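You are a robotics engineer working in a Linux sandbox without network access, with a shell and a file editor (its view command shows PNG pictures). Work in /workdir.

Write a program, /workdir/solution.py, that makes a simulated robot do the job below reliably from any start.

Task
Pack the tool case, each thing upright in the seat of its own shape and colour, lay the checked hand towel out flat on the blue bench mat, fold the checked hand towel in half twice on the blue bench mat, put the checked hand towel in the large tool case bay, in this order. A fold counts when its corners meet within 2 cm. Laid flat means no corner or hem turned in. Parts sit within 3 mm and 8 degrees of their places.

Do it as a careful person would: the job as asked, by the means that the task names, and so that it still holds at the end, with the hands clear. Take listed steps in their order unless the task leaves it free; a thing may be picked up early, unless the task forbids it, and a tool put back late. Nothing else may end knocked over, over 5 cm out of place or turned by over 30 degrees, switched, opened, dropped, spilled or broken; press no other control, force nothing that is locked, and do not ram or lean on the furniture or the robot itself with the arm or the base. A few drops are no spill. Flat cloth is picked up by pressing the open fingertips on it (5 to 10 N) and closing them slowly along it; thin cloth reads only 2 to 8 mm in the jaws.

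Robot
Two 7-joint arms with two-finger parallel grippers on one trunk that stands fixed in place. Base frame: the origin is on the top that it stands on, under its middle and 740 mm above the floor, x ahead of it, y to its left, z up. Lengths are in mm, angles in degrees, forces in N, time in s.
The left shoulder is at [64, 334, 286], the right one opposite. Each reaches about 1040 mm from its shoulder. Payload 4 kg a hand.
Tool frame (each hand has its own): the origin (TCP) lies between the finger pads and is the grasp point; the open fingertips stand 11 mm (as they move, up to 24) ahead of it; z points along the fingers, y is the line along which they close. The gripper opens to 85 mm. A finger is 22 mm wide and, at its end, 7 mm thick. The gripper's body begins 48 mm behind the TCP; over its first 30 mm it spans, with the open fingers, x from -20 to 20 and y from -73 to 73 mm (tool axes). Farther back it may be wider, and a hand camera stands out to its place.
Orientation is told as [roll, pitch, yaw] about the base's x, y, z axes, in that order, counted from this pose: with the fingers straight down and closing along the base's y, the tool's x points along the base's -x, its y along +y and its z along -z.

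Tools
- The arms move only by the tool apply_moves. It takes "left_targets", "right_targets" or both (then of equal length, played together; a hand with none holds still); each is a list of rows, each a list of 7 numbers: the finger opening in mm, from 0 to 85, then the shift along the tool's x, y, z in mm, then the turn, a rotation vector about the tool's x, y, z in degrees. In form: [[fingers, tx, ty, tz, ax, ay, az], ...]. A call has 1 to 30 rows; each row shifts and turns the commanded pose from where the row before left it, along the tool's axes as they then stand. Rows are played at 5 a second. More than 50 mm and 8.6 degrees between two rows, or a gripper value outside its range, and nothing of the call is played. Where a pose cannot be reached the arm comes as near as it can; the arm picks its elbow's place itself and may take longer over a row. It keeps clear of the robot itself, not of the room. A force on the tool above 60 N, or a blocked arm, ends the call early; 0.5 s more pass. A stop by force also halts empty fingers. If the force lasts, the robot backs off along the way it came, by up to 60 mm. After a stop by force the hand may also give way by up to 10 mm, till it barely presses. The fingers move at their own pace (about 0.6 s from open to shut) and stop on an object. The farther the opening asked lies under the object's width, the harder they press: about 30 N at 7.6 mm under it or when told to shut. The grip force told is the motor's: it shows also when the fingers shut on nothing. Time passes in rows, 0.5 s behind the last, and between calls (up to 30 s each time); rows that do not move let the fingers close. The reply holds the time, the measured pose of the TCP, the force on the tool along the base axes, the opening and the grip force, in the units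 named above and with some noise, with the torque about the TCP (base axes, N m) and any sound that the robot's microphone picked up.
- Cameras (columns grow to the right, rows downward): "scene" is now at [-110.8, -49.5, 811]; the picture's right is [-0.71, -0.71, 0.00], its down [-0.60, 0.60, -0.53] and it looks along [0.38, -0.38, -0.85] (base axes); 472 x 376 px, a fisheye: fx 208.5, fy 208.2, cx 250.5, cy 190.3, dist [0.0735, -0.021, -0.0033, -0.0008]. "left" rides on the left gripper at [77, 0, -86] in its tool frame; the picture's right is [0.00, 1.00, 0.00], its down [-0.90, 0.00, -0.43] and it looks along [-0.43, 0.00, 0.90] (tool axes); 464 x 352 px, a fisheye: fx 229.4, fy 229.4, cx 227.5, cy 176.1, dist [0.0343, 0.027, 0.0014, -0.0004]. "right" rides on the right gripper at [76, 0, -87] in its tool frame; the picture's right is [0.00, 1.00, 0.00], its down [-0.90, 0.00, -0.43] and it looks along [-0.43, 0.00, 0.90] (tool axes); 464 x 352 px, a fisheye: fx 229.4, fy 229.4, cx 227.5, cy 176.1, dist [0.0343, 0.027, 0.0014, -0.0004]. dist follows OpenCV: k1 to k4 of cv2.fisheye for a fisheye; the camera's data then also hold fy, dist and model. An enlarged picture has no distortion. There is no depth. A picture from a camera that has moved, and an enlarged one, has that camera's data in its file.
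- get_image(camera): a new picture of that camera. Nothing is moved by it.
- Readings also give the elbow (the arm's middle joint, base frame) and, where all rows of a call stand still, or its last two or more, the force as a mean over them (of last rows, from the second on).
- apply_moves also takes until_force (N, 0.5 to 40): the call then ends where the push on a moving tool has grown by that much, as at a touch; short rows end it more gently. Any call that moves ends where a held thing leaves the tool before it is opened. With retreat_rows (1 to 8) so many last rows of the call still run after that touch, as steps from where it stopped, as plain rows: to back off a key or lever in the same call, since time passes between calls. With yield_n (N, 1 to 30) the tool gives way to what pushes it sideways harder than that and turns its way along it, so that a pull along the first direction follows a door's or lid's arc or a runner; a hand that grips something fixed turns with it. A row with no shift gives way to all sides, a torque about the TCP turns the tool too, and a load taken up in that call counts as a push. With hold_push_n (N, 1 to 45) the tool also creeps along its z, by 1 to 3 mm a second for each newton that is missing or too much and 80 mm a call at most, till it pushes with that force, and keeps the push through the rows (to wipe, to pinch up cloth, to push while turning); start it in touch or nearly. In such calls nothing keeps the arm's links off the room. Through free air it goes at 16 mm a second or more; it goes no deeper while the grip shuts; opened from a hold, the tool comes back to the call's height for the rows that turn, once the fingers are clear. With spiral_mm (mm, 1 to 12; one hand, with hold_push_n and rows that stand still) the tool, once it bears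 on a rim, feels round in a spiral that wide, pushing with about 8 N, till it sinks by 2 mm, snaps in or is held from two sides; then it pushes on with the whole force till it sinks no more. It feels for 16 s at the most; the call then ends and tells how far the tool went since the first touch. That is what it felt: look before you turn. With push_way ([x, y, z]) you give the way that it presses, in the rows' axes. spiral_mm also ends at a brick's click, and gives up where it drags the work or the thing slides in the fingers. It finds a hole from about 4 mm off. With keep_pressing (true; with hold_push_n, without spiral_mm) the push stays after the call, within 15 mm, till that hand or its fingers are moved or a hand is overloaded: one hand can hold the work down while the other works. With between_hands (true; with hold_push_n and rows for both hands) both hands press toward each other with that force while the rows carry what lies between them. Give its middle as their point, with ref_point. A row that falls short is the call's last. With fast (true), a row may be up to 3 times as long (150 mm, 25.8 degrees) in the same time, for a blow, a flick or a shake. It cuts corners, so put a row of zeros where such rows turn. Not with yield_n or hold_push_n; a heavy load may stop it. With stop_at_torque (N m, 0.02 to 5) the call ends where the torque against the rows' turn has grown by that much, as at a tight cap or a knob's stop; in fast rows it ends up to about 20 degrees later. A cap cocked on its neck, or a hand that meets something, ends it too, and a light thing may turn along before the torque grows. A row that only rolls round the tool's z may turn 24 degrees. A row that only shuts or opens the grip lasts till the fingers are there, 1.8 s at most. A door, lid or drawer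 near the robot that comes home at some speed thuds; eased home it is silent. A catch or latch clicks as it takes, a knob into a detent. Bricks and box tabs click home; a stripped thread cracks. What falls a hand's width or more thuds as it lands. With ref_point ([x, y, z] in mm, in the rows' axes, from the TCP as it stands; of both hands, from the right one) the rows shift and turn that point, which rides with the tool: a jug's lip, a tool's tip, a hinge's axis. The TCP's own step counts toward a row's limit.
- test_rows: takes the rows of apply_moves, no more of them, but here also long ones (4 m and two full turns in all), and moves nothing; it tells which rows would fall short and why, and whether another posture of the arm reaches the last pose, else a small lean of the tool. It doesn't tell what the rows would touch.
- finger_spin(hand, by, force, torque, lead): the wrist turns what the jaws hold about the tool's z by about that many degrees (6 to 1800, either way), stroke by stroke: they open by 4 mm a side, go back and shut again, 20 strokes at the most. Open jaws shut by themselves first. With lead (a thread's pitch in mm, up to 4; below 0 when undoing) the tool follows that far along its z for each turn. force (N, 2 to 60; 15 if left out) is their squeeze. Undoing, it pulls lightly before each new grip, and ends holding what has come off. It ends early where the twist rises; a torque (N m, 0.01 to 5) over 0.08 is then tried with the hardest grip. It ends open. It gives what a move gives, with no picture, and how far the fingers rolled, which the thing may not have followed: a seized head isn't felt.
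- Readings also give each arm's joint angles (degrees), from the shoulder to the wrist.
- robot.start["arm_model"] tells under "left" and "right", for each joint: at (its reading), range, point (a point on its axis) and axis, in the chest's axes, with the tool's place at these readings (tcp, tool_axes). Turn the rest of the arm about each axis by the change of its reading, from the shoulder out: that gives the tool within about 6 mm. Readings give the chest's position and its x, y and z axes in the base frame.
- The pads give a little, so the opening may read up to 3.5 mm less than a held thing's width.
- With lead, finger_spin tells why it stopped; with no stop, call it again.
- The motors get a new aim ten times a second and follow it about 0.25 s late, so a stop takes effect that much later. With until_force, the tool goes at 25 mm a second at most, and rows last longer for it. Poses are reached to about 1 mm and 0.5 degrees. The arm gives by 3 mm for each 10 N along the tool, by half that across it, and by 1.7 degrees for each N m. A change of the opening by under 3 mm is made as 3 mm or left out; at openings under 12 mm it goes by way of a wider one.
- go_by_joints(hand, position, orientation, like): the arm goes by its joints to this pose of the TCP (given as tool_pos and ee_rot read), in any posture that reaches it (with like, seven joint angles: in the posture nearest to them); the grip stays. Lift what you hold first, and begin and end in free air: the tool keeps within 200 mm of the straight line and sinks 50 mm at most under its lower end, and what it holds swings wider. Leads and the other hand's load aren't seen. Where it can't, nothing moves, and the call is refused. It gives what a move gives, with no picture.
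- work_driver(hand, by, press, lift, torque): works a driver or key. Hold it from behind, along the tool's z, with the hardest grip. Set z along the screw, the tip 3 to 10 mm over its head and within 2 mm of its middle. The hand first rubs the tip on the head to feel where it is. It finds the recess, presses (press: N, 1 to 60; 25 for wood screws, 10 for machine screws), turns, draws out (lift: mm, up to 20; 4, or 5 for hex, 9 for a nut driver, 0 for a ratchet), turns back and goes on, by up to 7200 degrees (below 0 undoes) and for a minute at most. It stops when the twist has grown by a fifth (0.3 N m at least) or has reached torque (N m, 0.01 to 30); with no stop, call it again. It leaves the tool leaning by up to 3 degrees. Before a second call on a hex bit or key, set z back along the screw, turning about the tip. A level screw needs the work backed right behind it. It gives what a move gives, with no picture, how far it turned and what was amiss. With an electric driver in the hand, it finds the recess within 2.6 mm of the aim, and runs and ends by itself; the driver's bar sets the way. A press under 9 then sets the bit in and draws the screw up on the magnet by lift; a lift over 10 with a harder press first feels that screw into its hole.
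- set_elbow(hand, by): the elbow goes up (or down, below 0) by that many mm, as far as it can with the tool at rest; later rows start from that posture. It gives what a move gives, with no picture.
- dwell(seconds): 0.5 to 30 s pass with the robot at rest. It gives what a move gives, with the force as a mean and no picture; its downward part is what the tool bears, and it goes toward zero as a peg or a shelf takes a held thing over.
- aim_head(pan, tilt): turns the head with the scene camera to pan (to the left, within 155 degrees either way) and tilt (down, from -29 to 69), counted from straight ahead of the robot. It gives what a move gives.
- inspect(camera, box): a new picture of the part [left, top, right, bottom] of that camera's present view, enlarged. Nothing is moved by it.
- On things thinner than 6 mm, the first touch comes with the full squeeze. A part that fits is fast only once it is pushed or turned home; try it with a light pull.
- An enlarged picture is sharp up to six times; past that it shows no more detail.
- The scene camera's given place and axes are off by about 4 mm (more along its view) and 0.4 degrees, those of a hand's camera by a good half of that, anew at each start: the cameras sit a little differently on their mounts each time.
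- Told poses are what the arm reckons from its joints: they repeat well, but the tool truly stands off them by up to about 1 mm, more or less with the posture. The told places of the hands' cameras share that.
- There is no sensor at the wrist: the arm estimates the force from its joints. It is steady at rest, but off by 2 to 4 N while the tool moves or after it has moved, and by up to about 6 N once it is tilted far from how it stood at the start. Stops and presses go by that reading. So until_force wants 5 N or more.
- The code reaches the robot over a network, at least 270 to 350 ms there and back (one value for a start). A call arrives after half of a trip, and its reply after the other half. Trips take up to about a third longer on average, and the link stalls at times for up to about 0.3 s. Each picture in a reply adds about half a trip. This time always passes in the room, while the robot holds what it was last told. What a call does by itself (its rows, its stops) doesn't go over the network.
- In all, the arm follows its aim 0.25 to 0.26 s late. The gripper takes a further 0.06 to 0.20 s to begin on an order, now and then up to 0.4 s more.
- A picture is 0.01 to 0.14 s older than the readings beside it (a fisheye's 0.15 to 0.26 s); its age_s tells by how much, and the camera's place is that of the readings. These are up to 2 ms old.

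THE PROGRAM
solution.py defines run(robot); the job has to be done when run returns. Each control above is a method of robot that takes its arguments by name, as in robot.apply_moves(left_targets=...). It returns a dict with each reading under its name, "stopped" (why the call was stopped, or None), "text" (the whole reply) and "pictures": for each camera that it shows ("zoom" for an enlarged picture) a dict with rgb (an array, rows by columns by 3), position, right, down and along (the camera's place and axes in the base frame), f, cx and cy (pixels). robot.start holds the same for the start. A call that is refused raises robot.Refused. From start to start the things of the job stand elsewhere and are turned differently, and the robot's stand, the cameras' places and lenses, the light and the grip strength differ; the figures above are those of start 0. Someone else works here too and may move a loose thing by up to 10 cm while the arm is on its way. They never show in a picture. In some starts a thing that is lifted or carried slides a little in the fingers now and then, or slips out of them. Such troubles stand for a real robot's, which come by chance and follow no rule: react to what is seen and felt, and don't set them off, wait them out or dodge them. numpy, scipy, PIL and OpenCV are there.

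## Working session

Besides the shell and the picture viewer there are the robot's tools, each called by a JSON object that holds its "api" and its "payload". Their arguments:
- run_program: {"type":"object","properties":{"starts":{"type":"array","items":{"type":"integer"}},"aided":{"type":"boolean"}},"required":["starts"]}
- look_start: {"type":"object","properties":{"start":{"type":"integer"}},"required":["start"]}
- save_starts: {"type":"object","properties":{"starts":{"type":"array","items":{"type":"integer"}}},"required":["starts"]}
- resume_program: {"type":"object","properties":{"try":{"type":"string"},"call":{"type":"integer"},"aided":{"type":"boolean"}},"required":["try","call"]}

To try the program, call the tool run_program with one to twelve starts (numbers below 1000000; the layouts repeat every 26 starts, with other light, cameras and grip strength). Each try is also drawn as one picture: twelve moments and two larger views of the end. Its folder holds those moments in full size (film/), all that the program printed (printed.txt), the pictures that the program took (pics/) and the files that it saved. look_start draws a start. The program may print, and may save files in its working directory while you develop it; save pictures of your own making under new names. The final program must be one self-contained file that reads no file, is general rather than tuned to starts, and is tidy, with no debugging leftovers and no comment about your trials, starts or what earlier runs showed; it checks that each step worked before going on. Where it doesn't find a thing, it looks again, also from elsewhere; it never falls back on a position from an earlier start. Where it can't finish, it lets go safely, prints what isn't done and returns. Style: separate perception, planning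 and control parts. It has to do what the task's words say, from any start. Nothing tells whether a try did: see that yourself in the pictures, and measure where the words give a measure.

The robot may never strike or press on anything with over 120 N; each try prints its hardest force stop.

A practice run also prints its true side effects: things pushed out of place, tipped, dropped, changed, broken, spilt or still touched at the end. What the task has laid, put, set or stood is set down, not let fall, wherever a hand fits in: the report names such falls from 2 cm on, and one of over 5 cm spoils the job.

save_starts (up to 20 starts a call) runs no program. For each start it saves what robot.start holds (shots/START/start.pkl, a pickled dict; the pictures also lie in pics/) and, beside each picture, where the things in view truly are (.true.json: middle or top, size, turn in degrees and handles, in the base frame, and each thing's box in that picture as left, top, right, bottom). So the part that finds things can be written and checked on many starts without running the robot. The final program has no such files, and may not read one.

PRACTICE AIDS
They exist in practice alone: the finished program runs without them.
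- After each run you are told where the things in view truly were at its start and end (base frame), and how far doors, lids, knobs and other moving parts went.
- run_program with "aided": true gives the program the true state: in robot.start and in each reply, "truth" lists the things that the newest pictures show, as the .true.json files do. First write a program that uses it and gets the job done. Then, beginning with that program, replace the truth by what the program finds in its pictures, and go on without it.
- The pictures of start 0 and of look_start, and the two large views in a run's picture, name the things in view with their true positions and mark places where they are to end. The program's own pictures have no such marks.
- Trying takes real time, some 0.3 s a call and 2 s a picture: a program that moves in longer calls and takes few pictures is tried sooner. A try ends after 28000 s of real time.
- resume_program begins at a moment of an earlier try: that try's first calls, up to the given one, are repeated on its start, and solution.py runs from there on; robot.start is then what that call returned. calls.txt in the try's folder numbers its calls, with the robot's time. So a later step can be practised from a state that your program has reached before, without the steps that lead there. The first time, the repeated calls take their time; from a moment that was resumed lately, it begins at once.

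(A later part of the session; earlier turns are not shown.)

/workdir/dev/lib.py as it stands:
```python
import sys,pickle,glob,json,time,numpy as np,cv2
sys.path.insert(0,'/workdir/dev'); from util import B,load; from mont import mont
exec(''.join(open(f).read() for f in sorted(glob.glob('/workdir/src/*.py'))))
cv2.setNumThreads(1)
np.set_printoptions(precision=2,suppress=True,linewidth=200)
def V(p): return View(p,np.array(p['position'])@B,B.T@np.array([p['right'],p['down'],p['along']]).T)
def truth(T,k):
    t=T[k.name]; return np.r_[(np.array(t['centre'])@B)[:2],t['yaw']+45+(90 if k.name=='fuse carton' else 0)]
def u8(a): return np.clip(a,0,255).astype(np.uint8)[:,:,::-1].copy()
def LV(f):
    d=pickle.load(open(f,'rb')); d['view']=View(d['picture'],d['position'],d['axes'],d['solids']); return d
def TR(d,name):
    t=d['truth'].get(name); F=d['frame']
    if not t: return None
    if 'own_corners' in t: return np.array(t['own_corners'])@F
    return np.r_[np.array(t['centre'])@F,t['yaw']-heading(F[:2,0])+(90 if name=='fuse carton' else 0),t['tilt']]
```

```bash
cd /workdir && cat src/j_fold.py src/k_towel_job.py src/z_run.py
```

```text
class Folder:
    """Folds the towel by lifting it along its middle, and stows it. Each step tells where it then lies."""

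    def __init__(self, hands):
        self.hands, self.bench, self.arms = hands, hands.bench, hands.arms
        self.attempts = 0

    @property
    def slack(self):
        """The checks grow milder once the towel has been folded several times."""
        return 1.5 * max(0, self.attempts - 2)

    def smooth_corners(self, cloth):
        """Corners keep the curl that a pinch has given them. The near ones will lie outside, and matter most."""
        for limits in ((4, 4, 8, 8), (7, 7, 11, 11), (9, 9, 14, 14)):
            corners = cloth.corners(ALONG)
            *heights, flat = self.hands.heights(cloth, [*corners, cloth.middle])
            curled = np.flatnonzero(np.subtract(heights, flat) > limits)
            if not len(curled):
                break
            for index in curled:
                self.uncurl(*uncurling(corners, index))
            cloth = self.hands.look(cloth.middle)
            if not cloth.lies_flat():
                break
        return cloth.middle

    def uncurl(self, hand, pose, inward):
        """Pin a corner's point, push it in till the cloth behind it arches, and draw it out again."""
        arms, hands = self.arms, self.hands
        pose = arms.reach[hand].unwound(pose)
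        hands.hover({hand: pose})
        arms.go({hand: [pose.shifted(*(9 * inward), 26)]})
        arms.move({hand: [pose.shifted(z=-1)]}, 5.0, until_force=10)
        pose = arms.pose(hand)
        closings = (0, 0, 0, 0, 4, 9, 13, 18, 22, 22, 22, 22, 15, 7, 0, 0, 0)
        arms.move({hand: [pose.opened(pose.grip - closing, inward) for closing in closings]}, hold_push_n=8)
        hands.lift_off([hand])

    def fold_lengthwise(self, cloth):
        hands, holds = self.hands, first_fold(cloth)
        self.attempts += 1
        hands.hover({hand: hold.pose() for hand, hold in holds.items()})
        holds = {hand: hands.sighted(hand, hold) for hand, hold in holds.items()}
        hands.pinch({hand: hold.pose() for hand, hold in holds.items()})
        return self.lay(*first_laying(holds, self.bench.mat))

    def fold_across(self, cloth):
        """The fold is raised at the spine first: only then do both layers rise between the fingers at the hems."""
        arms, hands, hems, rise = self.arms, self.hands, second_fold(cloth), 55.0
        hands.hover({"left": spine_hold(hems).pose().shifted(*(-35 * hems.inward), 10), "right": hems.pose()})
        hems = hands.sighted("right", hems)
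        hands.press({"left": spine_hold(hems).pose(), "right": hems.pose()}, 11.0)
        apart = (arms.pose("left").tips() - arms.pose("right").tips())[:2] @ hems.inward
        hands.gather("left", 11.0)
        spine, start = arms.pose("left"), arms.pose("right")
        inward = (np.sqrt(apart ** 2 - rise ** 2) - apart) * hems.inward
        hands.carry({"left": [spine.shifted(z=10), spine.shifted(*inward, rise)]}, 15.0)
        for _ in range(3):
            hands.gather("right", 24.0)
            hands.carry({"left": [spine.shifted(z=rise)], "right": [arms.pose("right").shifted(z=rise)]}, 15.0)
            if arms.width("right") > 3.0:
                break
            arms.move({"left": [spine.shifted(*inward, rise)] * 2,
                       "right": [start.shifted(z=24).but(grip=0), start.shifted(z=18)]}, 15.0)
            hands.press({"right": start}, 11.0)
        return self.lay(*second_laying(apart, self.bench.mat))

    def lay(self, ends, laying):
        self.hands.lay(ends, laying)
        return np.mean([end.tips()[:2] for end in ends.values()], 0) + 0.43 * laying.hang * laying.trailing

    def stow(self, cloth):
        hands, hold = self.hands, packet_hold(cloth)
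        hands.hover({"right": hold.pose()})
        hold = hands.sighted("right", hold)
        hands.press({"right": hold.pose()}, 10.0)
        hands.gather("right", 25.0, hold.inward)
        way, down = into_bay(self.arms.pose("right"), hold.inward, self.bench.case)
        hands.carry({"right": way}, 20.0)
        hands.still_holding(["right"], 5.6 - self.slack)
        hands.carry({"right": down}, 14.0)
        hands.release(["right"])
        return self.bench.case.bay().at


class TowelJob:
    """Takes the towel through its steps, and looks after each how far it has truly got."""

    STEPS = ("laid flat", "smoothed", "folded once", "folded twice", "put in the bay")
    LOOSE_CORNERS = {3: ((-1, -1), (1, -1)), 4: ((1, -1),), 5: ((-1, -1),)}

    def __init__(self, bench):
        self.bench, self.hands = bench, TowelHands(bench)
        self.spreader, self.folder = Spreader(self.hands), Folder(self.hands)
        self.done = 0

    def shows(self, cloth, steps):
        """Whether the towel looks as it should after so many steps."""
        mat = self.bench.mat
        if steps == 5:
            return cloth.lies_in(self.bench.case.bay())
        if steps <= 2:
            return cloth.lies_flat() and cloth.lies_on(mat)
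        return cloth.lies_folded(TOWEL_LENGTH / (steps - 2), TOWEL_WIDTH / 2, self.folder.slack) and cloth.lies_on(mat)

    def step(self, cloth, amiss):
        """Do the next step, or undo the one that went amiss; tells the middle and the radius of the place to look at then."""
        if self.done == 0:
            return self.spreader.run(cloth, self.LOOSE_CORNERS.get(amiss, ())), 280.0
        self.spreader.done = []
        fold, radius = ((self.folder.smooth_corners, 280.0), (self.folder.fold_lengthwise, 220.0),
                        (self.folder.fold_across, 140.0), (self.folder.stow, 140.0))[self.done - 1]
        return fold(cloth), radius

    def run(self):
        place, hoped = (), 1
        for _ in range(60):
            cloth = self.hands.look(*place)
            self.done = next((steps for steps in (hoped, self.done, 1) if steps and self.shows(cloth, steps)), 0)
            if self.done == len(self.STEPS):
                return
            try:
                place, hoped = self.step(cloth, hoped), self.done + 1
            except Trouble as trouble:
                print(f"towel, to be {self.STEPS[self.done]}: {trouble}")
                self.hands.give_up()
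                place, hoped = (cloth.middle, 240.0), 1


# =============================================================================
# The job as a whole
# =============================================================================

def persist(arms, step):
    """Try a step up to three times, with the hands drawn back in between; tells whether it came to its end."""
    for _ in range(3):
        try:
            step()
            return True
        except (Trouble, arms.robot.Refused) as trouble:
            print(trouble)
        for hand in HANDS:
            with suppress(Trouble):
                arms.let_go(hand)
    return False


def run(robot):
    arms = Arms(robot)
    bench = Bench(arms)
    if not persist(arms, bench.survey):
        print("Not done: the case is not packed, and the towel is not laid flat, folded or put in the bay.")
        return
    packer, towel = Packer(bench), TowelJob(bench)
    persist(arms, packer.run)
    persist(arms, towel.run)
    undone = [f"the {kind.name} is not packed" for kind in KINDS if kind not in packer.packed]
    undone += [f"the towel is not {step}" for step in towel.STEPS[towel.done:]]
    print(f"Not done: {'; '.join(undone)}." if undone else "The case is packed, and the folded towel lies in its bay.")
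```

```bash
cd /workdir && cat dev/z3.py dev/z5.py
```

```text
from lib import *
import os
mat=Placed(MAT,np.array([425.,44.5]))
def relief(c,spot,other,sig,size=72):
    plan, levels = Plan(c.plan.view, spot, size, c.plan.z, 1.0), np.arange(-6.0, 36.0)
    eye, misfits = plan.view.position, []
    for z in levels:
        points = eye + (at_height(plan.grid, plan.z) - eye) * (eye[2] - z) / (eye[2] - plan.z)
        rgb = cv2.remap(other.rgb, other.pixels(points).astype(np.float32), None, cv2.INTER_LINEAR)
        misfits.append(plan.blur(redness(rgb) - redness(plan.rgb), 1.0) ** 2)
    return plan,levels,np.array(misfits)
rows=[]
for d in sorted(glob.glob('/workdir/runs/122_*')):
    fs=sorted(glob.glob(d+'/views/*'))
    for a,b in zip(fs,fs[1:]):
        B_=pickle.load(open(b,'rb'))
        if 'heights' not in B_['who'] or 'smooth' not in B_['who']+'': 
            if '_heights' not in B_['who']: continue
        A=LV(a); Bv=LV(b); t=TR(A,'checked hand towel')
        if A['truth']['checked hand towel']['lies_open']<.9: continue
        c=Cloth.find(A['view'],mat.at,680,mat); q=c.corners(ALONG)
        for i in range(4):
            w=unit(heading(sum(unit(heading(q[i]-q[(i+s)%4])) for s in(1,-1))))
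            near=c.outline[norm(c.outline-q[i])<40]; tip=near[np.argmax(near@w)]
            def est(at,r):
                plan,L,M=relief(c,at,Bv['view'],3,40); wt=np.exp(-(norm(plan.grid-at)/r)**2/2); return L[np.argmin((M*wt).sum((1,2)))]
            rows.append((i,t[np.argmin(norm(t[:,:2]-q[i])),2],est(tip-1*w,2.5),est(tip-3*w,4),est(tip-60*w,9),est(tip-28*w,6),(tip-q[i])@w))
R=np.array(rows); np.save('/tmp/R.npy',R)
for i in range(4):
    r=R[R[:,0]==i]; r=r[np.argsort(r[:,1])]; print(i,' '.join(f"{a[1]:.0f}:{a[2]-a[4]:.0f},{a[3]-a[4]:.0f}" for a in r)); print('   ref',r[:,4].astype(int).tolist())
from lib import *
import os
mat=Placed(MAT,np.array([425.,44.5]))
def gap(q): return np.linalg.norm(q[:,None]-q[None],axis=2).max()
if not os.path.exists('/tmp/packs.pkl'):
  out=[]
  for d in sorted(glob.glob('/workdir/runs/*_start*')):
    if int(d.split('/')[-1][:3])<113 or not os.path.exists(d+'/log.txt'): continue
    L=open(d+'/log.txt').read().split('\n')
    for k,l in enumerate(L):
        if ' AT across release' in l:
            v=next((x for x in L[k:] if '] view look' in x or '] view _w<look' in x),None)
            if not v: continue
            n=int(v.split('|c')[1].split(']')[0]); A=LV(f'{d}/views/{n:04d}.pkl'); t=TR(A,'checked hand towel')
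            if t is not None and gap(t)<70: out.append((gap(t),d.split('/')[-1].replace('_start','/'),f'{d}/views/{n:04d}.pkl'))
  pickle.dump(sorted(out),open('/tmp/packs.pkl','wb'))
def edges(c,out):
    plan=c.plan; light=np.log(plan.blur(plan.rgb[...,0],0.5)+12)
    dips=plan.bridged(light,7)-light
    depth=cv2.distanceTransform(c.mask.astype(np.uint8),cv2.DIST_L2,5)*plan.step
    dips=np.minimum(dips,.25)*(depth>4)
    r=np.zeros_like(dips)
    for a in (-10,-5,0,5,10):
        w=unit(heading(out)+90+a); k=np.zeros((41,41),np.float32); cv2.line(k,tuple(np.round(20-w*18).astype(int)),tuple(np.round(20+w*18).astype(int)),1.); r=np.maximum(r,cv2.filter2D(dips,-1,k/k.sum()))
    x=plan.grid@out; zone=x>(c.outline@out).max()-80
    end=np.zeros_like(depth)
    for s in range(1,30): end+=c.covers(plan.grid+s*out)
    return [round(100*r[zone&(end>=D)&(depth>8)].max()) for D in (9,13,17)],round(100*np.percentile(r[~zone&(depth>20)],97))
for fn,mid,outs in (('/tmp/bays.pkl',(765.,15.6),(-ACROSS,-ALONG)),('/tmp/packs.pkl',(335.,110),(ALONG,-ACROSS))):
  for g,name,f in pickle.load(open(fn,'rb')):
    A=LV(f); c=Cloth.find(A['view'],np.array(mid),400,mat)
    if c is None or not c.whole or int(name[:3]) in (107,108,109,111): continue
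    e,b=edges(c,outs[0]); print(f"{g:.0f}:{e[0]},{e[1]},{e[2]}/{b}",end='  ')
  print('\n')
```

```bash
cd /workdir && cat src/i_towel.py
```

```text
# =============================================================================
# The job: spreading, folding and stowing the towel
# =============================================================================

class TowelHands:
    """Looks at the towel, pinches it and lets it go."""

    def __init__(self, bench):
        self.bench, self.arms = bench, bench.arms
        self.far_side = bench.mat.at[1] + MAT.width / 2 + 190

    def find(self):
        """Find the towel in a wide picture, from over the mat or from beside it."""
        mat = self.bench.mat
        for offset in ((230, 200), (60, 100), (230, -100), (400, 200), (-100, 200)):
            if self.bench.go_to_look(mat.outward(offset), 350):
                cloth = Cloth.find(self.arms.wide_view("right"), mat.outward([100, 70]), 900, mat)
                if cloth and cloth.spread > 0.08:
                    return cloth.middle, 170.0
        raise Trouble("the towel is not to be seen")

    def look(self, middle=None, radius=280.0):
        """The whole towel from above, with the hands out of the way."""
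        self.bench.park("left")
        for _ in range(4):
            if middle is None:
                middle, radius = self.find()
            psi, cloth = 270 if radius > 180 else 180, None
            spot = np.minimum(middle + 0.2 * radius * unit(psi), [np.inf, self.far_side - 110])
            if self.bench.go_to_look(spot, 340, psi):
                view = self.arms.close_view("right", middle, radius + 20)
                cloth = Cloth.find(view, middle, 2 * radius + 120, self.bench.mat)
            if cloth and cloth.whole:
                self.far_side = max(self.far_side, cloth.outline[:, 1].max() - 40)
                return cloth
            middle, radius = (cloth.middle, min(300.0, radius + 60)) if cloth else (None, None)
        raise Trouble("the towel can't be seen whole")

    def heights(self, cloth, spots):
        """How high the cloth stands at these spots, by a second look from beside the first."""
        pose = self.arms.pose("right")
        if not any(self.bench.go_to_look(pose.at[:2] + (side * 190, 60), 340, pose.psi) for side in (1, -1)):
            raise Trouble("it can't be seen from the side")
        view = self.arms.close_view("right", cloth.middle, norm(cloth.outline - cloth.middle).max() + 20)
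        return np.array([cloth.height_at(spot, view) for spot in spots])

    def pinch_pose(self, pinch, flip=0):
        z = self.bench.foot_at(pinch.at) + tip_reach(pinch.opening) + 2
        return Pose(at_height(pinch.at, z), pinch.ridge + flip, grip=pinch.opening)

    def has_room(self, pose):
        points = pose.at + np.vstack(hand_solids(pose.grip)) @ pose.axes().T
        things = self.bench.case.walls() + [self.bench.case.seat(kind) for kind in self.bench.case.layout]
        return max(points[:, 1].max(), pose.at[1] + 60) < self.far_side and clearance(pose, things) > 3

    def hover(self, poses):
        """The right hand goes first, since it stands over the towel."""
        arms = self.arms
        poses = {hand: arms.reach[hand].unwound(pose) for hand, pose in poses.items()}
        if "right" in poses:
            arms.go({"right": [poses["right"].backed(90)]})
            arms.raise_elbow("right")
        if "left" in poses:
            arms.tuck_left_elbow()
            arms.go({"left": [poses["left"].backed(90)]})
            arms.tuck_left_elbow()

    def correction(self, hand, pinch):
        """How far a pinch's tip lies from where it was seen before, by a look from close by."""
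        tip = pinch.tip
        cloth = Cloth.find(self.arms.close_view(hand, tip.at, 75), tip.at, 200, self.bench.mat)
        shifts = [other.at - tip.at for other in cloth.tips if other.inward @ tip.inward > 0.7] if cloth else []
        shift = min(shifts, key=norm, default=None)
        if shift is not None and norm(shift) < 22:
            return shift
        if cloth and cloth.covers(pinch.at[None])[0] and cloth.turned_in(pinch.at) < 40:
            return np.zeros(2)
        raise Trouble("it is not where it was")

    def sighted(self, hand, hold):
        """The hold, by its edge as the hand's camera sees it from close by."""
        cloth = Cloth.find(self.arms.close_view(hand, hold.edge, 60), hold.edge, 160, self.bench.mat, 6.0)
        depth = cloth.depth_to_edge(hold.edge, hold.inward) if cloth else None
        if depth is None or abs(depth) > 15:
            raise Trouble("its edge is not where it was")
        return replace(hold, edge=hold.edge + depth * hold.inward)

    def touch(self, poses):
        """Bring the open fingertips down on the cloth."""
        poses = {hand: self.arms.reach[hand].unwound(pose) for hand, pose in poses.items()}
        self.arms.go({hand: [pose.shifted(z=22)] for hand, pose in poses.items()})
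        self.arms.move({hand: [pose.shifted(z=-1)] for hand, pose in poses.items()}, 5.0, until_force=10)

    def pinch(self, poses):
        """Press lightly and close along the cloth, which takes up one layer or an edge."""
        arms = self.arms
        self.touch(poses)
        arms.move({hand: [arms.pose(hand)] * 4 + [arms.pose(hand).but(grip=0)] * 3 for hand in poses}, hold_push_n=7)
        self.still_holding(poses)

    def press(self, poses, push):
        """Pin the cloth under the open fingertips."""
        self.touch(poses)
        self.arms.move({hand: [self.arms.pose(hand)] * 4 for hand in poses}, hold_push_n=push, keep_pressing=True)

    def gather(self, hand, push, inward=np.zeros(2)):
        """Close the pressed fingers slowly; the finger that stands inward stays there."""
        pose = self.arms.pose(hand)
        rows = [pose.opened(grip, inward) for grip in np.linspace(pose.grip, 12, int(pose.grip / 5) - 1)]
        self.arms.move({hand: [pose] * 3 + rows + [rows[-1].but(grip=0)] * 3}, hold_push_n=push)
        self.still_holding([hand])

    def lift_off(self, hands):
        for _ in range(2):
            if self.arms.move({hand: [self.arms.pose(hand).but(z=120)] for hand in hands}, 25.0):
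                break

    def still_holding(self, hands, least=1.5):
        if any(self.arms.width(hand) < least for hand in hands):
            raise Trouble("the fingers hold too little cloth")

    def in_reach(self, hand, path):
        return [self.arms.reach[hand].eased(pose, 12.0) for pose in path]

    def carry(self, paths, step):
        self.arms.go({hand: self.in_reach(hand, path) for hand, path in paths.items()}, step)
        self.still_holding(paths)

    def lay(self, ends, laying, step=20.0):
        """Lift what is pinched, lay it down, and let it go."""
        paths = {hand: laying.path(self.arms.pose(hand), end) for hand, end in ends.items()}
        self.carry({hand: path[:3] for hand, path in paths.items()}, step)
        self.arms.rest()
        self.carry({hand: path[3:6] for hand, path in paths.items()}, 14.0)
        self.carry({hand: path[6:] for hand, path in paths.items()}, step)
        self.release(ends)

    def release(self, hands):
        """Open and withdraw; a leaning hand keeps its lower finger still, then draws it from under the cloth."""
        opening, leaving = {}, {}
        for hand in hands:
            pose = self.arms.pose(hand)
            _, across, along = pose.axes().T
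            upper = across * np.clip(2.5 * across[2], -1, 1)
            opening[hand] = [pose.shifted(*(upper * grip / 2)).but(grip=grip) for grip in (17.0, 34.0, 34.0)]
            clear = opening[hand][-1].shifted(*(-35 * upper[:2] - 12 * along[:2]), 35 - 20 * norm(upper))
            leaving[hand] = [clear, clear.but(z=max(clear.at[2], 130))]
        self.arms.move(opening)
        for _ in range(2):
            if self.arms.move(leaving, 22.0):
                break

    def give_up(self):
        """Set down on the mat whatever is still held, and open the hands."""
        arms, mat = self.arms, self.bench.mat
        shut = {hand: arms.pose(hand) for hand in HANDS if arms.grip[hand] == 0}
        if any(arms.width(hand) > 1.5 and pose.at[2] > 60 for hand, pose in shut.items()):
            middle = np.mean([pose.at[:2] for pose in shut.values()], 0)
            shift = mat.outward([0, 60]) - middle
            arms.move({hand: [pose.shifted(z=40), pose.shifted(*shift, 40)] for hand, pose in shut.items()}, 25.0)
            arms.move({hand: self.in_reach(hand, [pose.shifted(*shift).but(z=50)]) for hand, pose in shut.items()}, 25.0)
        self.release([hand for hand in HANDS if hand in shut or arms.pose(hand).at[2] < 100] or ["right"])


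class Spreader:
    """Opens the towel out by hanging it from its corners and laying it down again."""

    def __init__(self, hands):
        self.hands, self.bench, self.arms = hands, hands.bench, hands.arms
        self.missed, self.done = [], []

    def run(self, cloth, loose=()):
        """Move the towel once; tells where it should then lie. If it is folded, loose tells the ways to its corners."""
        slides = sliding(cloth, self.bench.mat)
        if slides:
            return self.slide(slides)
        choices = holds(cloth, self.bench.mat, self.missed, self.done)
        hold, poses, ends, laying = self.plan((peelings(cloth, loose) if loose else []) + choices)
        self.missed += [pinch.tip.at for pinch in hold.pinches if pinch.tip]
        self.hands.hover(poses)
        shifts = {hand: self.hands.correction(hand, pinch) if pinch.tip else np.zeros(2)
                  for hand, pinch in zip(poses, hold.pinches)}
        self.hands.pinch({hand: pose.shifted(*shifts[hand]) for hand, pose in poses.items()})
        self.hands.lay(ends, laying, 30.0)
        self.missed, self.done = [], self.done + [hold.name]
        return np.mean([end.at[:2] for end in ends.values()], 0) + laying.hang / 2 * laying.trailing

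    def plan(self, choices):
        """The most promising hold that the arms can make, with the hands' poses at its start and its end."""
        for hold in choices:
            hold = replace(hold, pinches=sorted(hold.pinches, key=lambda pinch: pinch.at @ [1, -0.5]))
            places, laying = spreading(hold, self.bench.mat)
            turn = wrap(heading(laying.trailing) - heading(hold.body))
            poses, ends, paths = {}, {}, {}
            for hand, pinch, place in zip(HANDS[-len(places):], hold.pinches, places):
                reach, options = self.arms.reach[hand], []
                for flip in (0, 180):
                    pose = reach.unwound(self.hands.pinch_pose(pinch, flip))
                    end = Pose.by_tips(place, MAT.height, pose.psi + turn)
                    path = self.hands.in_reach(hand, laying.path(pose, end))
                    winding = max(abs(reach.winding(step)) for step in path)
                    if arm_cost(reach, pose) < np.inf and winding < 168 and self.hands.has_room(pose):
                        options.append((max(arm_cost(reach, pose), winding / 100), pose, end, path))
                if options:
                    _, poses[hand], ends[hand], paths[hand] = min(options, key=lambda option: option[0])
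            if len(poses) == len(places) and self.arms.can(
                    {hand: [poses[hand].but(z=110), poses[hand]] + paths[hand] for hand in poses}):
                return hold, poses, ends, laying
        raise Trouble("no hold on it is in reach")

    def slide(self, slides):
        """Draw the towel onto the mat under the fingertips; what is turned under at its far side rolls out."""
        arms = self.arms
        poses = {hand: Pose.by_tips(start, MAT.height + 2, 180.0, grip=16.0) for hand, (start, _) in slides.items()}
        self.hands.hover(poses)
        self.hands.touch(poses)
        rows = {}
        for hand, (start, end) in slides.items():
            pose = arms.pose(hand)
            rows[hand] = [pose] * 3 + self.hands.in_reach(hand, [pose.shifted(*step) for step in np.linspace(0, end - start, 7)])
        arms.move(rows, 14.0, hold_push_n=6)
        self.hands.lift_off(slides)
        return self.bench.mat.at
```

```bash
cd /workdir && cat src/f_towel_plan.py; cat dev/towel_trace.py dev/tail_x.py dev/tail_full.py dev/build.sh
```

```text
# =============================================================================
# Planning: where to pinch the towel, and how to lay it
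# =============================================================================

PINCH_OPENING, PINCH_DEPTH = 40.0, 15.5
FLAT_OFFSET = 14.0  # from the mat's middle, away from the right arm, so that the left one reaches the near hem


@dataclass(eq=False)
class Pinch:
    """A place to gather the cloth, the way that the gathered ridge runs, and the tip that it goes by."""
    at: np.ndarray
    ridge: float
    tip: Tip = None
    opening: float = PINCH_OPENING


@dataclass(eq=False)
class Hold:
    """One or two pinches to hang the towel from; body is the way in which it lies from them."""
    name: str
    pinches: list
    body: np.ndarray
    worth: float


PINCH_PLACES = ((20.0, PINCH_DEPTH), (26.0, 30.0), (40.0, PINCH_DEPTH), (45.0, 32.0))


def corner_pinch(cloth, tip, attempt):
    """A pinch beside a corner, or across it where it is folded to a narrow point."""
    if tip.angle < 62:
        return Pinch(tip.at + (25 + 12 * (attempt % 3)) * tip.inward, heading(tip.inward), tip)
    along = tip.sides[np.argmax(tip.hems)]
    return hem_pinch(cloth, tip, along, turned(along, 90) * np.sign(tip.inward @ turned(along, 90)), attempt)


def hem_pinch(cloth, tip, along, body, attempt, beyond=0.0):
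    """A pinch on a hem near a tip: at first with the outer finger just off the cloth, then at other places."""
    inset, depth = PINCH_PLACES[attempt % len(PINCH_PLACES)]
    depths = np.arange(-25.0, 30.0)
    line = tip.at + (inset + beyond) * along + np.outer(depths, body)
    on = cloth.covers(line)
    return Pinch(line[np.argmax(on) if on.any() else 25] + depth * body, heading(along), tip)


def holds(cloth, mat, missed=(), done=()):
    """The ways to pick the towel up that should open it further, the most promising first.

    missed lists the places at which pinches have come to nothing, done the names of the holds made so far.
    A hold that has been made lately is worth less. Laying the towel over on its other face opens a tucked hem.
    """
    def misses(*tips):
        return sum(norm(tip.at - place) < 30 for tip in tips for place in missed)

    def lately(word):
        return sum(word in name for name in done[-6:])

    def repeats(word):
        return next((count for count, name in enumerate(reversed(done)) if word not in name), len(done))

    found = []
    for a, b in cloth.long_sides(0.80):
        way, turned_in = unit(heading(b.at - a.at)), [cloth.turned_in(tip.at) for tip in (a, b)]
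        pinches = [hem_pinch(cloth, tip, sign * way, turned(way, 90), misses(tip), 1.4 * max(0.0, missing - 8))
                   for tip, sign, missing in zip((a, b), (1, -1), turned_in)]
        worth = cloth.neatness(a, b) - misses(a, b) - 0.35 * sum("side" in name for name in done[-9:])
        if way[0] > 0:
            found.append(Hold("near side", pinches, turned(way, 90), worth + 4.5 - 1.5 * lately("near side")))
        else:
            found.append(Hold("far side", pinches, turned(way, 90),
                              worth + 6 - 2.5 * repeats("far side") - 1.5 * max(0, repeats("far") - 1)))
            found.append(Hold("side, over", pinches, turned(way, -90), worth + 4.8 - 1.5 * lately("side, over")))
    for a, b in permutations(cloth.tips, 2):
        gap, way = norm(b.at - a.at), unit(heading(b.at - a.at))
        side = np.argmax(a.sides @ way)
        body = turned(way, 90) * np.sign(a.sides[1 - side] @ turned(way, 90))
        if -65 < gap - TOWEL_LENGTH < 18 and a.sides[side] @ way > 0.85 and cloth.spread < 0.88:
            pinches = [hem_pinch(cloth, tip, sign * way, body, misses(tip) + lately("hem") // 3)
                       for tip, sign in ((a, 1), (b, -1))]
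            on_top = ramp(cloth.hem_between(a.at, b.at, body), 0.4, 0.92)
            worth = 4 * on_top + 0.5 * a.sure + 0.2 * b.sure + 0.4 * ramp(b.angle, 118, 95) - abs(gap - 385) / 100
            edge = "near" if body[1] > 0 else "far"
            worth -= misses(a, b) + 0.4 * repeats("hem") + 0.3 * lately("hem") + 1.8 * repeats(edge)
            found.append(Hold(edge + " hem", pinches, body, worth))
        if gap > TOWEL_LENGTH + 15 and way[0] > 0:
            pinches = [corner_pinch(cloth, tip, misses(tip) + lately("diagonal") // 2) for tip in (a, b)]
            worth = 1.5 + ramp(gap, TOWEL_LENGTH, TOWEL_DIAGONAL) + (a.sure + b.sure) / 4
            worth -= 0.5 * misses(a, b) + 0.3 * (repeats("diagonal") + lately("diagonal"))
            found.append(Hold("diagonal", pinches, turned(way, -90), worth))
    for tip in cloth.tips:
        worth = tip.sure + norm(tip.at - cloth.middle) / 500 + 0.2 * ramp(tip.angle, 120, 70) - 0.3 * misses(tip)
        held_last = repeats("corner") and tip.at[0] < cloth.outline[:, 0].min() + 40
        pinch = corner_pinch(cloth, tip, misses(tip) + repeats("corner") // 2)
        found.append(Hold("corner", [pinch], tip.inward, worth - 0.6 * held_last))
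    found += [Hold("heap", [Pinch(cloth.middle, ridge, opening=60.0)], ALONG, -1.0) for ridge in (0, 90)]
    return sorted(found, key=lambda hold: -hold.worth)


def peelings(cloth, loose):
    """Holds on the top layer alone of a towel that is folded amiss; loose tells the ways to its free corners."""
    corners = [cloth.outline[np.argmax(cloth.outline @ way)] for way in loose]
    body = -unit(heading(np.sum(loose, 0)))
    return [Hold("peel", [Pinch(corner - inset * np.array(way), 0.0) for corner, way in zip(corners, loose)], body, 9.0)
            for inset in (28.0, 45.0)]


@dataclass(eq=False)
class Laying:
    """Hanging cloth is let down along a slope, so that it trails flat behind the hands.

    drag is how far its free end is drawn along, brush how far it is first brushed along on a gentler
    slope, lead how far the wrists then lean ahead, and low how high the fingertips stay at the end.
    """
    trailing: np.ndarray
    hang: float
    drag: float
    brush: float = 0.0
    lead: float = 0.0
    low: float = 4.0
    clear: float = 25.0

    def path(self, start, end):
        """Three poses up from a pinch, till the cloth hangs free, and five down to the end."""
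        def before_end(distance, height, lead=0.0):
            point = end.tips()
            return Pose.by_tips(point[:2] + distance * self.trailing, point[2] + height, end.psi,
                                end.lean + lead * self.trailing)

        start, touch = start.but(grip=0), self.hang + self.drag
        top = before_end(touch + 20, self.hang + self.clear)
        return [start.shifted(z=20), start.but(at=(start.at + top.at) / 2).but(z=0.85 * top.at[2] - 20), top,
                before_end(touch + 20, self.hang + 0.4 * self.clear), before_end(touch, self.hang),
                before_end(touch - self.brush, self.hang - self.brush / 4, self.lead / 2),
                before_end(18, 16 + self.low, self.lead), before_end(0, self.low, self.lead)]


def spreading(hold, mat):
    """Where a hold's pinches are set down, and how.

    Beside the right arm there is no room to begin, so what trails toward it ends beyond the mat.
    """
    if len(hold.pinches) == 1:
        return [mat.outward([-230, 32])], Laying(unit(12.0), TOWEL_DIAGONAL, 90.0)
    span = hold.pinches[1].at - hold.pinches[0].at
    if hold.name == "diagonal":
        row, laying = 258, Laying(-ACROSS, 238.0, 25.0)
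    elif hold.body @ turned(span, 90) > 0:
        row, laying = FLAT_OFFSET - TOWEL_WIDTH / 2 + 24, Laying(ACROSS, TOWEL_WIDTH - 14, 68.0, low=10.0)
    else:
        row, laying = 285, Laying(-ACROSS, TOWEL_WIDTH - 14, 35.0, low=10.0)
    return [mat.outward([side * norm(span) / 2, row]) for side in (-1, 1)], laying


def sliding(cloth, mat):
    """Where the hands press beside the near hem, and where to, to draw a spread towel onto the mat; or None."""
    for a, b in cloth.long_sides(0.84):
        yaw, slides = heading(b.at - a.at), {}
        for hand, tip, side in zip(HANDS, (a, b), (-1, 1)):
            inset = np.array([-side * 36.0, 20.0])
            corner = [side * norm(b.at - a.at) / 2, FLAT_OFFSET - TOWEL_WIDTH / 2]
            slides[hand] = (tip.at + turned(inset, yaw), mat.outward(corner + inset))
        draw = min((start - end)[1] for start, end in slides.values())
        if abs(yaw) < 20 and draw > 30 and max(cloth.turned_in(tip.at) for tip in (a, b)) < 14:
            return slides
    return None


def uncurling(corners, index):
    """The hand and its pose for bending a corner down, with one fingertip on its point; and the way inward.

    Beside the right arm, the left hand turns its camera away and leans.
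    """
    inward = unit(heading(sum(unit(heading(corners[(index + step) % 4] - corners[index])) for step in (1, -1))))
    hand, turn, lean = (("left", -20, 12.0), ("right", 0, 0.0), ("right", 0, 0.0), ("left", 0, 0.0))[index]
    inward = turned(inward, turn)
    psi = heading(inward) + (90 if hand == "right" else -90)
    return hand, Pose.by_tips(corners[index] + 26 * inward, MAT.height + 2 + lean / 6, psi, lean * unit(psi), 44.0), inward


@dataclass(eq=False)
class EdgeHold:
    """A place on an edge of the cloth, and how a hand stands to it: the fingers' middle is depth inside."""
    edge: np.ndarray
    inward: np.ndarray
    depth: float
    psi: float
    opening: float
    lean: np.ndarray = (0.0, 0.0)

    def pose(self):
        dip = 11 * np.sin(np.radians(norm(np.array(self.lean))))
        return Pose.by_tips(self.edge + self.depth * self.inward, MAT.height + 2 + dip, self.psi, self.lean, self.opening)


def first_fold(cloth):
    """The towel is lifted by the middles of its short edges, so that its halves hang side by side."""
    corners = cloth.corners(ALONG)
    left, right = (corners[ends].mean(0) for ends in ([0, 3], [1, 2]))
    way = unit(heading(right - left))
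    return {"left": EdgeHold(left, way, 10.0, heading(way) + 180, PINCH_OPENING),
            "right": EdgeHold(right, -way, 12.0, heading(way) + 180, PINCH_OPENING)}


def first_laying(holds, mat):
    """The strip is laid with its fold on the far side."""
    half = norm(holds["right"].pose().at - holds["left"].pose().at) / 2
    ends = {hand: Pose.by_tips(mat.outward([side * half, 118]), MAT.height, 180.0) for hand, side in zip(HANDS, (-1, 1))}
    return ends, Laying(-ACROSS, (TOWEL_WIDTH - PINCH_OPENING) / 2, 60.0, 65.0, 30.0, 8.0)


def second_fold(cloth):
    """The strip is lifted by the middle of its hems; spine_hold tells the left hand's place."""
    corners = cloth.corners(ALONG)
    way = unit(heading(corners[1] - corners[0] + corners[2] - corners[3]))
    inward, middle = turned(way, 90), corners.mean(0)
    edge = middle + 2 * way + inward * ((corners[:2].mean(0) - middle) @ inward)
    return EdgeHold(edge, inward, 15.0, heading(way) + 270, PINCH_OPENING)


def spine_hold(hems):
    """The hold across the strip from its hems. The left wrist leans away, to leave the right hand room."""
    return replace(hems, depth=TOWEL_WIDTH / 2 - 14, lean=-30 * hems.inward)


def second_laying(apart, mat):
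    """The packet is laid with its closed end toward the left arm."""
    left = mat.outward([-175, 130])
    ends = {"left": Pose.by_tips(left, MAT.height + 5, 270.0, -30 * ACROSS),
            "right": Pose.by_tips(left - apart * ACROSS, MAT.height, 270.0)}
    return ends, Laying(ALONG, (TOWEL_LENGTH - PINCH_OPENING) / 2, 55.0, 60.0, 30.0, 9.0, 28.0)


PACKET_INSET = 56.0  # from the corner of the folded towel to the hold that stows it


def packet_hold(cloth):
    """A deep hold on the closed end of the folded towel, with the outer finger just off it."""
    corners = cloth.corners(ALONG)
    inward = unit(heading(corners[1] - corners[0]))
    return EdgeHold(corners[0] + PACKET_INSET * turned(inward, 90), inward, 31.0, heading(inward) + 270, 72.0, 4 * inward)


def into_bay(start, inward, case):
    """The way up and round, and the way in: the packet is trailed over the bench and the wall, which keeps its corners out."""
    along = unit(wrap(case.body.yaw, 180))
    way, hang, back = turned(along, 90), 160.0, 30.0
    middle = case.bay().at - (TOWEL_WIDTH / 4 - PACKET_INSET) * along

    def at_bay(distance, z, lean):
        return Pose.by_tips(middle + distance * way, z, heading(along) + 180, lean * way)

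    def lifted(distance, z):
        return Pose.by_tips(start.tips()[:2] + distance * inward, z, start.psi)

    return ([lifted(0, 25), lifted(50, 0.75 * hang), lifted(140, hang + 50),
             at_bay(-230, hang + 70, back / 2).shifted(*(-80 * along)), at_bay(-335, hang + 50, back)],
            [at_bay(-335, 115, back), at_bay(-240, 85, back), at_bay(-110, 72, back), at_bay(-30, 55, back),
             at_bay(25, 32, back / 2), at_bay(42, CASE_FLOOR + 12, 0)])
SHOW_TOWEL[0]=True
trace('plan',lambda o:f"{o[0].name} worth {o[0].worth:.2f} "+' '.join(f"{p.at} s{p.tip.sure:.1f} dtrue {norm(tr('checked hand towel')[:,:2]-p.tip.at).min() if TRUTH else -1:.0f}" for p in o[0].pinches if p.tip)+f" body {o[0].body}",Spreader)
trace('look',lambda c:f"spread {c.spread:.2f} flat {c.lies_flat()} rect {np.hstack(rectangle(c.outline))}",TowelHands)
trace('correction',lambda s:s,TowelHands)
def resumed(robot):
    s0=pickle.load(open(f'/workdir/shots/{START%26}/start.pkl','rb'))
    robot.start=dict(robot.r.dwell(seconds=.5),arm_model=s0['arm_model'])
    arms=Arms(robot); arms.set_frame(-45.); bench=Bench(arms)
    for h in HANDS: arms.grip[h]=min(85.,arms.width(h)) if arms.state[h+'_gripper_force']<1.5 else 0.
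    bench.mat=Placed(MAT,np.array([425.,44.5])); bench.case=Case(Placed(CASE,np.array([840.,15.6])),{KINDS[0]:Placed(KINDS[0],np.array([950.,0]))})
    return arms,bench
def corners_now(tag=''):
    if not TRUTH: return log('CORNERS',tag)
    c=tr('checked hand towel'); t=TRUTH['checked hand towel']; d=norm(c[:,None]-c[None]); d2=norm(c[:,None,:2]-c[None,:,:2]); near=d<70
    log('CORNERS',tag,np.round(c).astype(int).tolist(),f"gap3 {d[near].max():.0f} gap2 {d2[near].max():.0f} open {t['lies_open']} top {t['top_z']}")
trace('sighted',lambda s:s.edge,TowelHands)
trace('slide',lambda s:'',Spreader)
def rel(tag):
    if TRUTH.get('checked hand towel'): log('AT',tag,np.round(tr('checked hand towel')).astype(int).tolist(),[(_A[0].width(h),round(_A[0].state[h+'_gripper_force'])) for h in HANDS])
def _after(name):
    f=getattr(TowelHands,name)
    def _w(s,*a,**k):
        try: return f(s,*a,**k)
        finally:
            g=sys._getframe(1); names=[]
            while g: names.append(g.f_code.co_name); g=g.f_back
            w=[n for n in names if n in('fold_lengthwise','fold_across','stow')]
            if w: rel(w[0][-6:]+' '+name)
    setattr(TowelHands,name,_w)
for _n in('pinch','gather','carry','release'): _after(_n)
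def side_view(H,at,psi,r=110,z=10,h='right'):
    arms=H.arms
    p=arms.reach[h].unwound(Pose(at_height(at-150*unit(psi),95),psi,30*unit(psi),85))
    if arms.can({h:over(arms.pose(h),p)}): arms.go({h:over(arms.pose(h),p)}); arms.close_view(h,at,r,z)
def pairs(tag,body):
    """offset of the upper corner from the lower one: outward, sideways(+u or +v), dz"""
    c=tr('checked hand towel'); d=norm(c[:,None]-c[None])+np.eye(4)*999; o=[]
    for i in np.argsort(c[:,0]):
        j=np.argmin(d[i])
        if (i,j) not in o and (j,i) not in o: o.append((i,j))
    log('PAIRS',tag,[(int(i),int(j),np.round(c[i]).astype(int).tolist(),np.round(c[j]-c[i]).astype(int).tolist()) for i,j in o],'top',TRUTH['checked hand towel']['top_z'])
def scene_snap(arms,at,r=130,z=10):
    if not hasattr(arms,'sv'): arms.sv=arms._view(arms.robot.get_image(camera='scene')['pictures']['scene'],'scene')
    px=arms.sv.pixels(at_height(at+r*unit(np.arange(0,360,45.)),z)); c=px.mean(0); s=max(np.ptp(px,axis=0).max(),60)/2
    arms.robot.inspect(camera='scene',box=[int(x) for x in (*(c-s),*(c+s))])
def pat(H,spots,psi,o=70,f=8):
    arms=H.arms
    P={h:arms.reach[h].eased(arms.reach[h].unwound(Pose(at_height(a,MAT.height+tip_reach(o)+6),psi,grip=o)),12) for h,a in spots.items()}
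    arms.go({h:[p.shifted(z=35)] for h,p in P.items()})
    arms.move({h:[p.shifted(z=-4)] for h,p in P.items()},8.,until_force=f)
    arms.go({h:[p.shifted(z=35)] for h,p in P.items()})
def profile(H,at):
    arms=H.arms; p=arms.reach['left'].unwound(Pose(at_height(at-[55,0],110),0.,30*ALONG,85))
    if arms.can({'left':[p]}): arms.go({'left':[p]}); arms.close_view('left',at,75,10)
_hs=TowelHands.heights
def _heights(s,cloth,spots):
    o=_hs(s,cloth,spots)
    if TRUTH:
        t=tr('checked hand towel'); log('HEIGHTS',[(int(round(t[norm(t[:,:2]-q)<45,2].max(initial=0))),round(float(h))) for q,h in zip(spots,o)],TRUTH['checked hand towel']['top_z'])
    return o
TowelHands.heights=_heights
_sh=TowelJob.shows
def _shows(s,c,k):
    o=_sh(s,c,k); q=c.corners(ALONG)
    if o or k>1: corners_now(f'step{k} {o} sides {norm(np.roll(q,-1,0)-q).round().astype(int).tolist()}')
    elif c.spread>.85 and TRUTH: t=tr('checked hand towel'); log('NEARLY',np.round(t).astype(int).tolist(),norm(np.roll(q,-1,0)-q).round().astype(int).tolist(),[round(c.turned_in(x)) for x in q],TRUTH['checked hand towel']['lies_open'])
    return o
TowelJob.shows=_shows
def begin(robot):
    arms=Arms(robot); bench=Bench(arms); bench.find_mat(); bench.park('left'); bench.find_case()
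    return arms,bench
def dev(robot):
    arms,bench=begin(robot); J=TowelJob(bench); n=[0]; st=J.step; sh=J.shows; cycles=[0]
    VARIANT()
    def step(c,a):
        n[0]+=1
        if n[0]>LIMIT and J.done==0: raise KeyError('enough')
        return st(c,a)
    def shows(c,k):
        o=sh(c,k)
        if k==5 and o:
            cycles[0]+=1
            if n[0]<AGAIN: return False
        return o
    J.step=step; J.shows=shows
    try: J.run()
    except (Trouble,KeyError) as t: print(t)
    print(J.done,n[0],cycles[0])
LIMIT,AGAIN=21,14
def VARIANT(): pass
_sh2=TowelJob.shows
def _shows2(s,c,k):
    o=_sh2(s,c,k)
    if o and k>=4:
        q=c.corners(ALONG); s.hands.heights(c,[*q,c.middle])
    return o
TowelJob.shows=_shows2
_ga=Arms.go
def _gcap(s,paths,step=45.):
    if _N[0]>400: raise KeyError('cap')
    return _ga(s,paths,step)
Arms.go=_gcap
def VARIANT():
    if START%6==0:
        A=_A[0]; A.go({'right':[A.reach['right'].unwound(Pose(np.array([800.,0,300]),180.,np.array([20.,0])))]})
        j=A.state['right_joint angles']; A.take_posture('right',[*j[:4],-150,-j[5],wrap(j[6]+180)]); log('FLIP',j,A.state['right_joint angles'])
LIMIT,AGAIN=21,12
trace('lower',lambda h:f'contact {h:.1f}',Packer)
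def _tum(p):
    t=tr(p.kind.name)
    return f"{p.kind.name} mid {p.middle} tilt {p.tilt():.0f} s{p.score:.2f} TRUE {t}"
trace('locate',_tum,Rescuer); trace('examine',_tum,Rescuer)
_rt=Rescuer.right
def _right(s,part,way,things):
    log('RIGHT',part.kind.name,'pick',way.pick.vector(),'w',way.width,'put',way.put.vector(),'after tilt',round(way.after.tilt()),'cost',round(way.cost,1)); return _rt(s,part,way,things)
Rescuer.right=_right
_sv=Rescuer.shove
def _shove(s,part,things): log('SHOVE',part.kind.name); return _sv(s,part,things)
Rescuer.shove=_shove
_sh=TowelJob.shows
def _shows(s,c,k):
    o=_sh(s,c,k); q=c.corners(ALONG)
    if o or k>1: corners_now(f'step{k} {o} sides {norm(np.roll(q,-1,0)-q).round().astype(int).tolist()}')
    return o
TowelJob.shows=_shows
_rng=np.random.default_rng(START+RUN*100); _go=Arms.go
DROPS=1; CAP=950
_drop=[KINDS[i] for i in _rng.permutation(8)[:DROPS]]
def _go2(s,paths,step=45.):
    if _N[0]>CAP: raise KeyError('cap')
    f=sys._getframe(1)
    if f.f_code.co_name=='take' and step==35.:
        t=f.f_locals['transfer']; k=t.grip.part.kind; P=f.f_locals['self']
        if k in _drop:
            _drop.remove(k)
            line=s._steps({'right':paths['right']+[t.pose().but(z=paths['right'][-1].at[2])]},35.,7.)['right'][1:]
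            ok=[i for i,p in enumerate(line) if i>1 and (P.bench.case.body.beyond(p.at[:2])<25 or _rng.random()<.25)] or [len(line)-1]
            i=_rng.choice(ok); rows=line[:i]+[p.but(grip=min(85,t.grip.width+7)) for p in (line[i:]+[line[-1]]*3)[:3]]
            s.move({'right':rows},45.); log('DROPPED',k.name,tr(k.name)); raise Trouble('dropped')
    return _go(s,paths,step)
Arms.go=_go2
_pr=Packer.run
def _prun(s):
    SHOW_TOWEL[0]=False; _pr(s); SHOW_TOWEL[0]=True; log('PACKED',len(s.packed),list(s.tries.values()))
Packer.run=_prun
trace('sits_in',lambda o:o)
#!/bin/bash
# build.sh [tail file]: dev build; build.sh final: clean build
cd /workdir
if [ "$1" = final ]; then cat src/*.py > solution.py; else cat src/*.py dev/harness.py dev/towel_trace.py $1 > solution.py; fi
python3 -m py_compile solution.py
```

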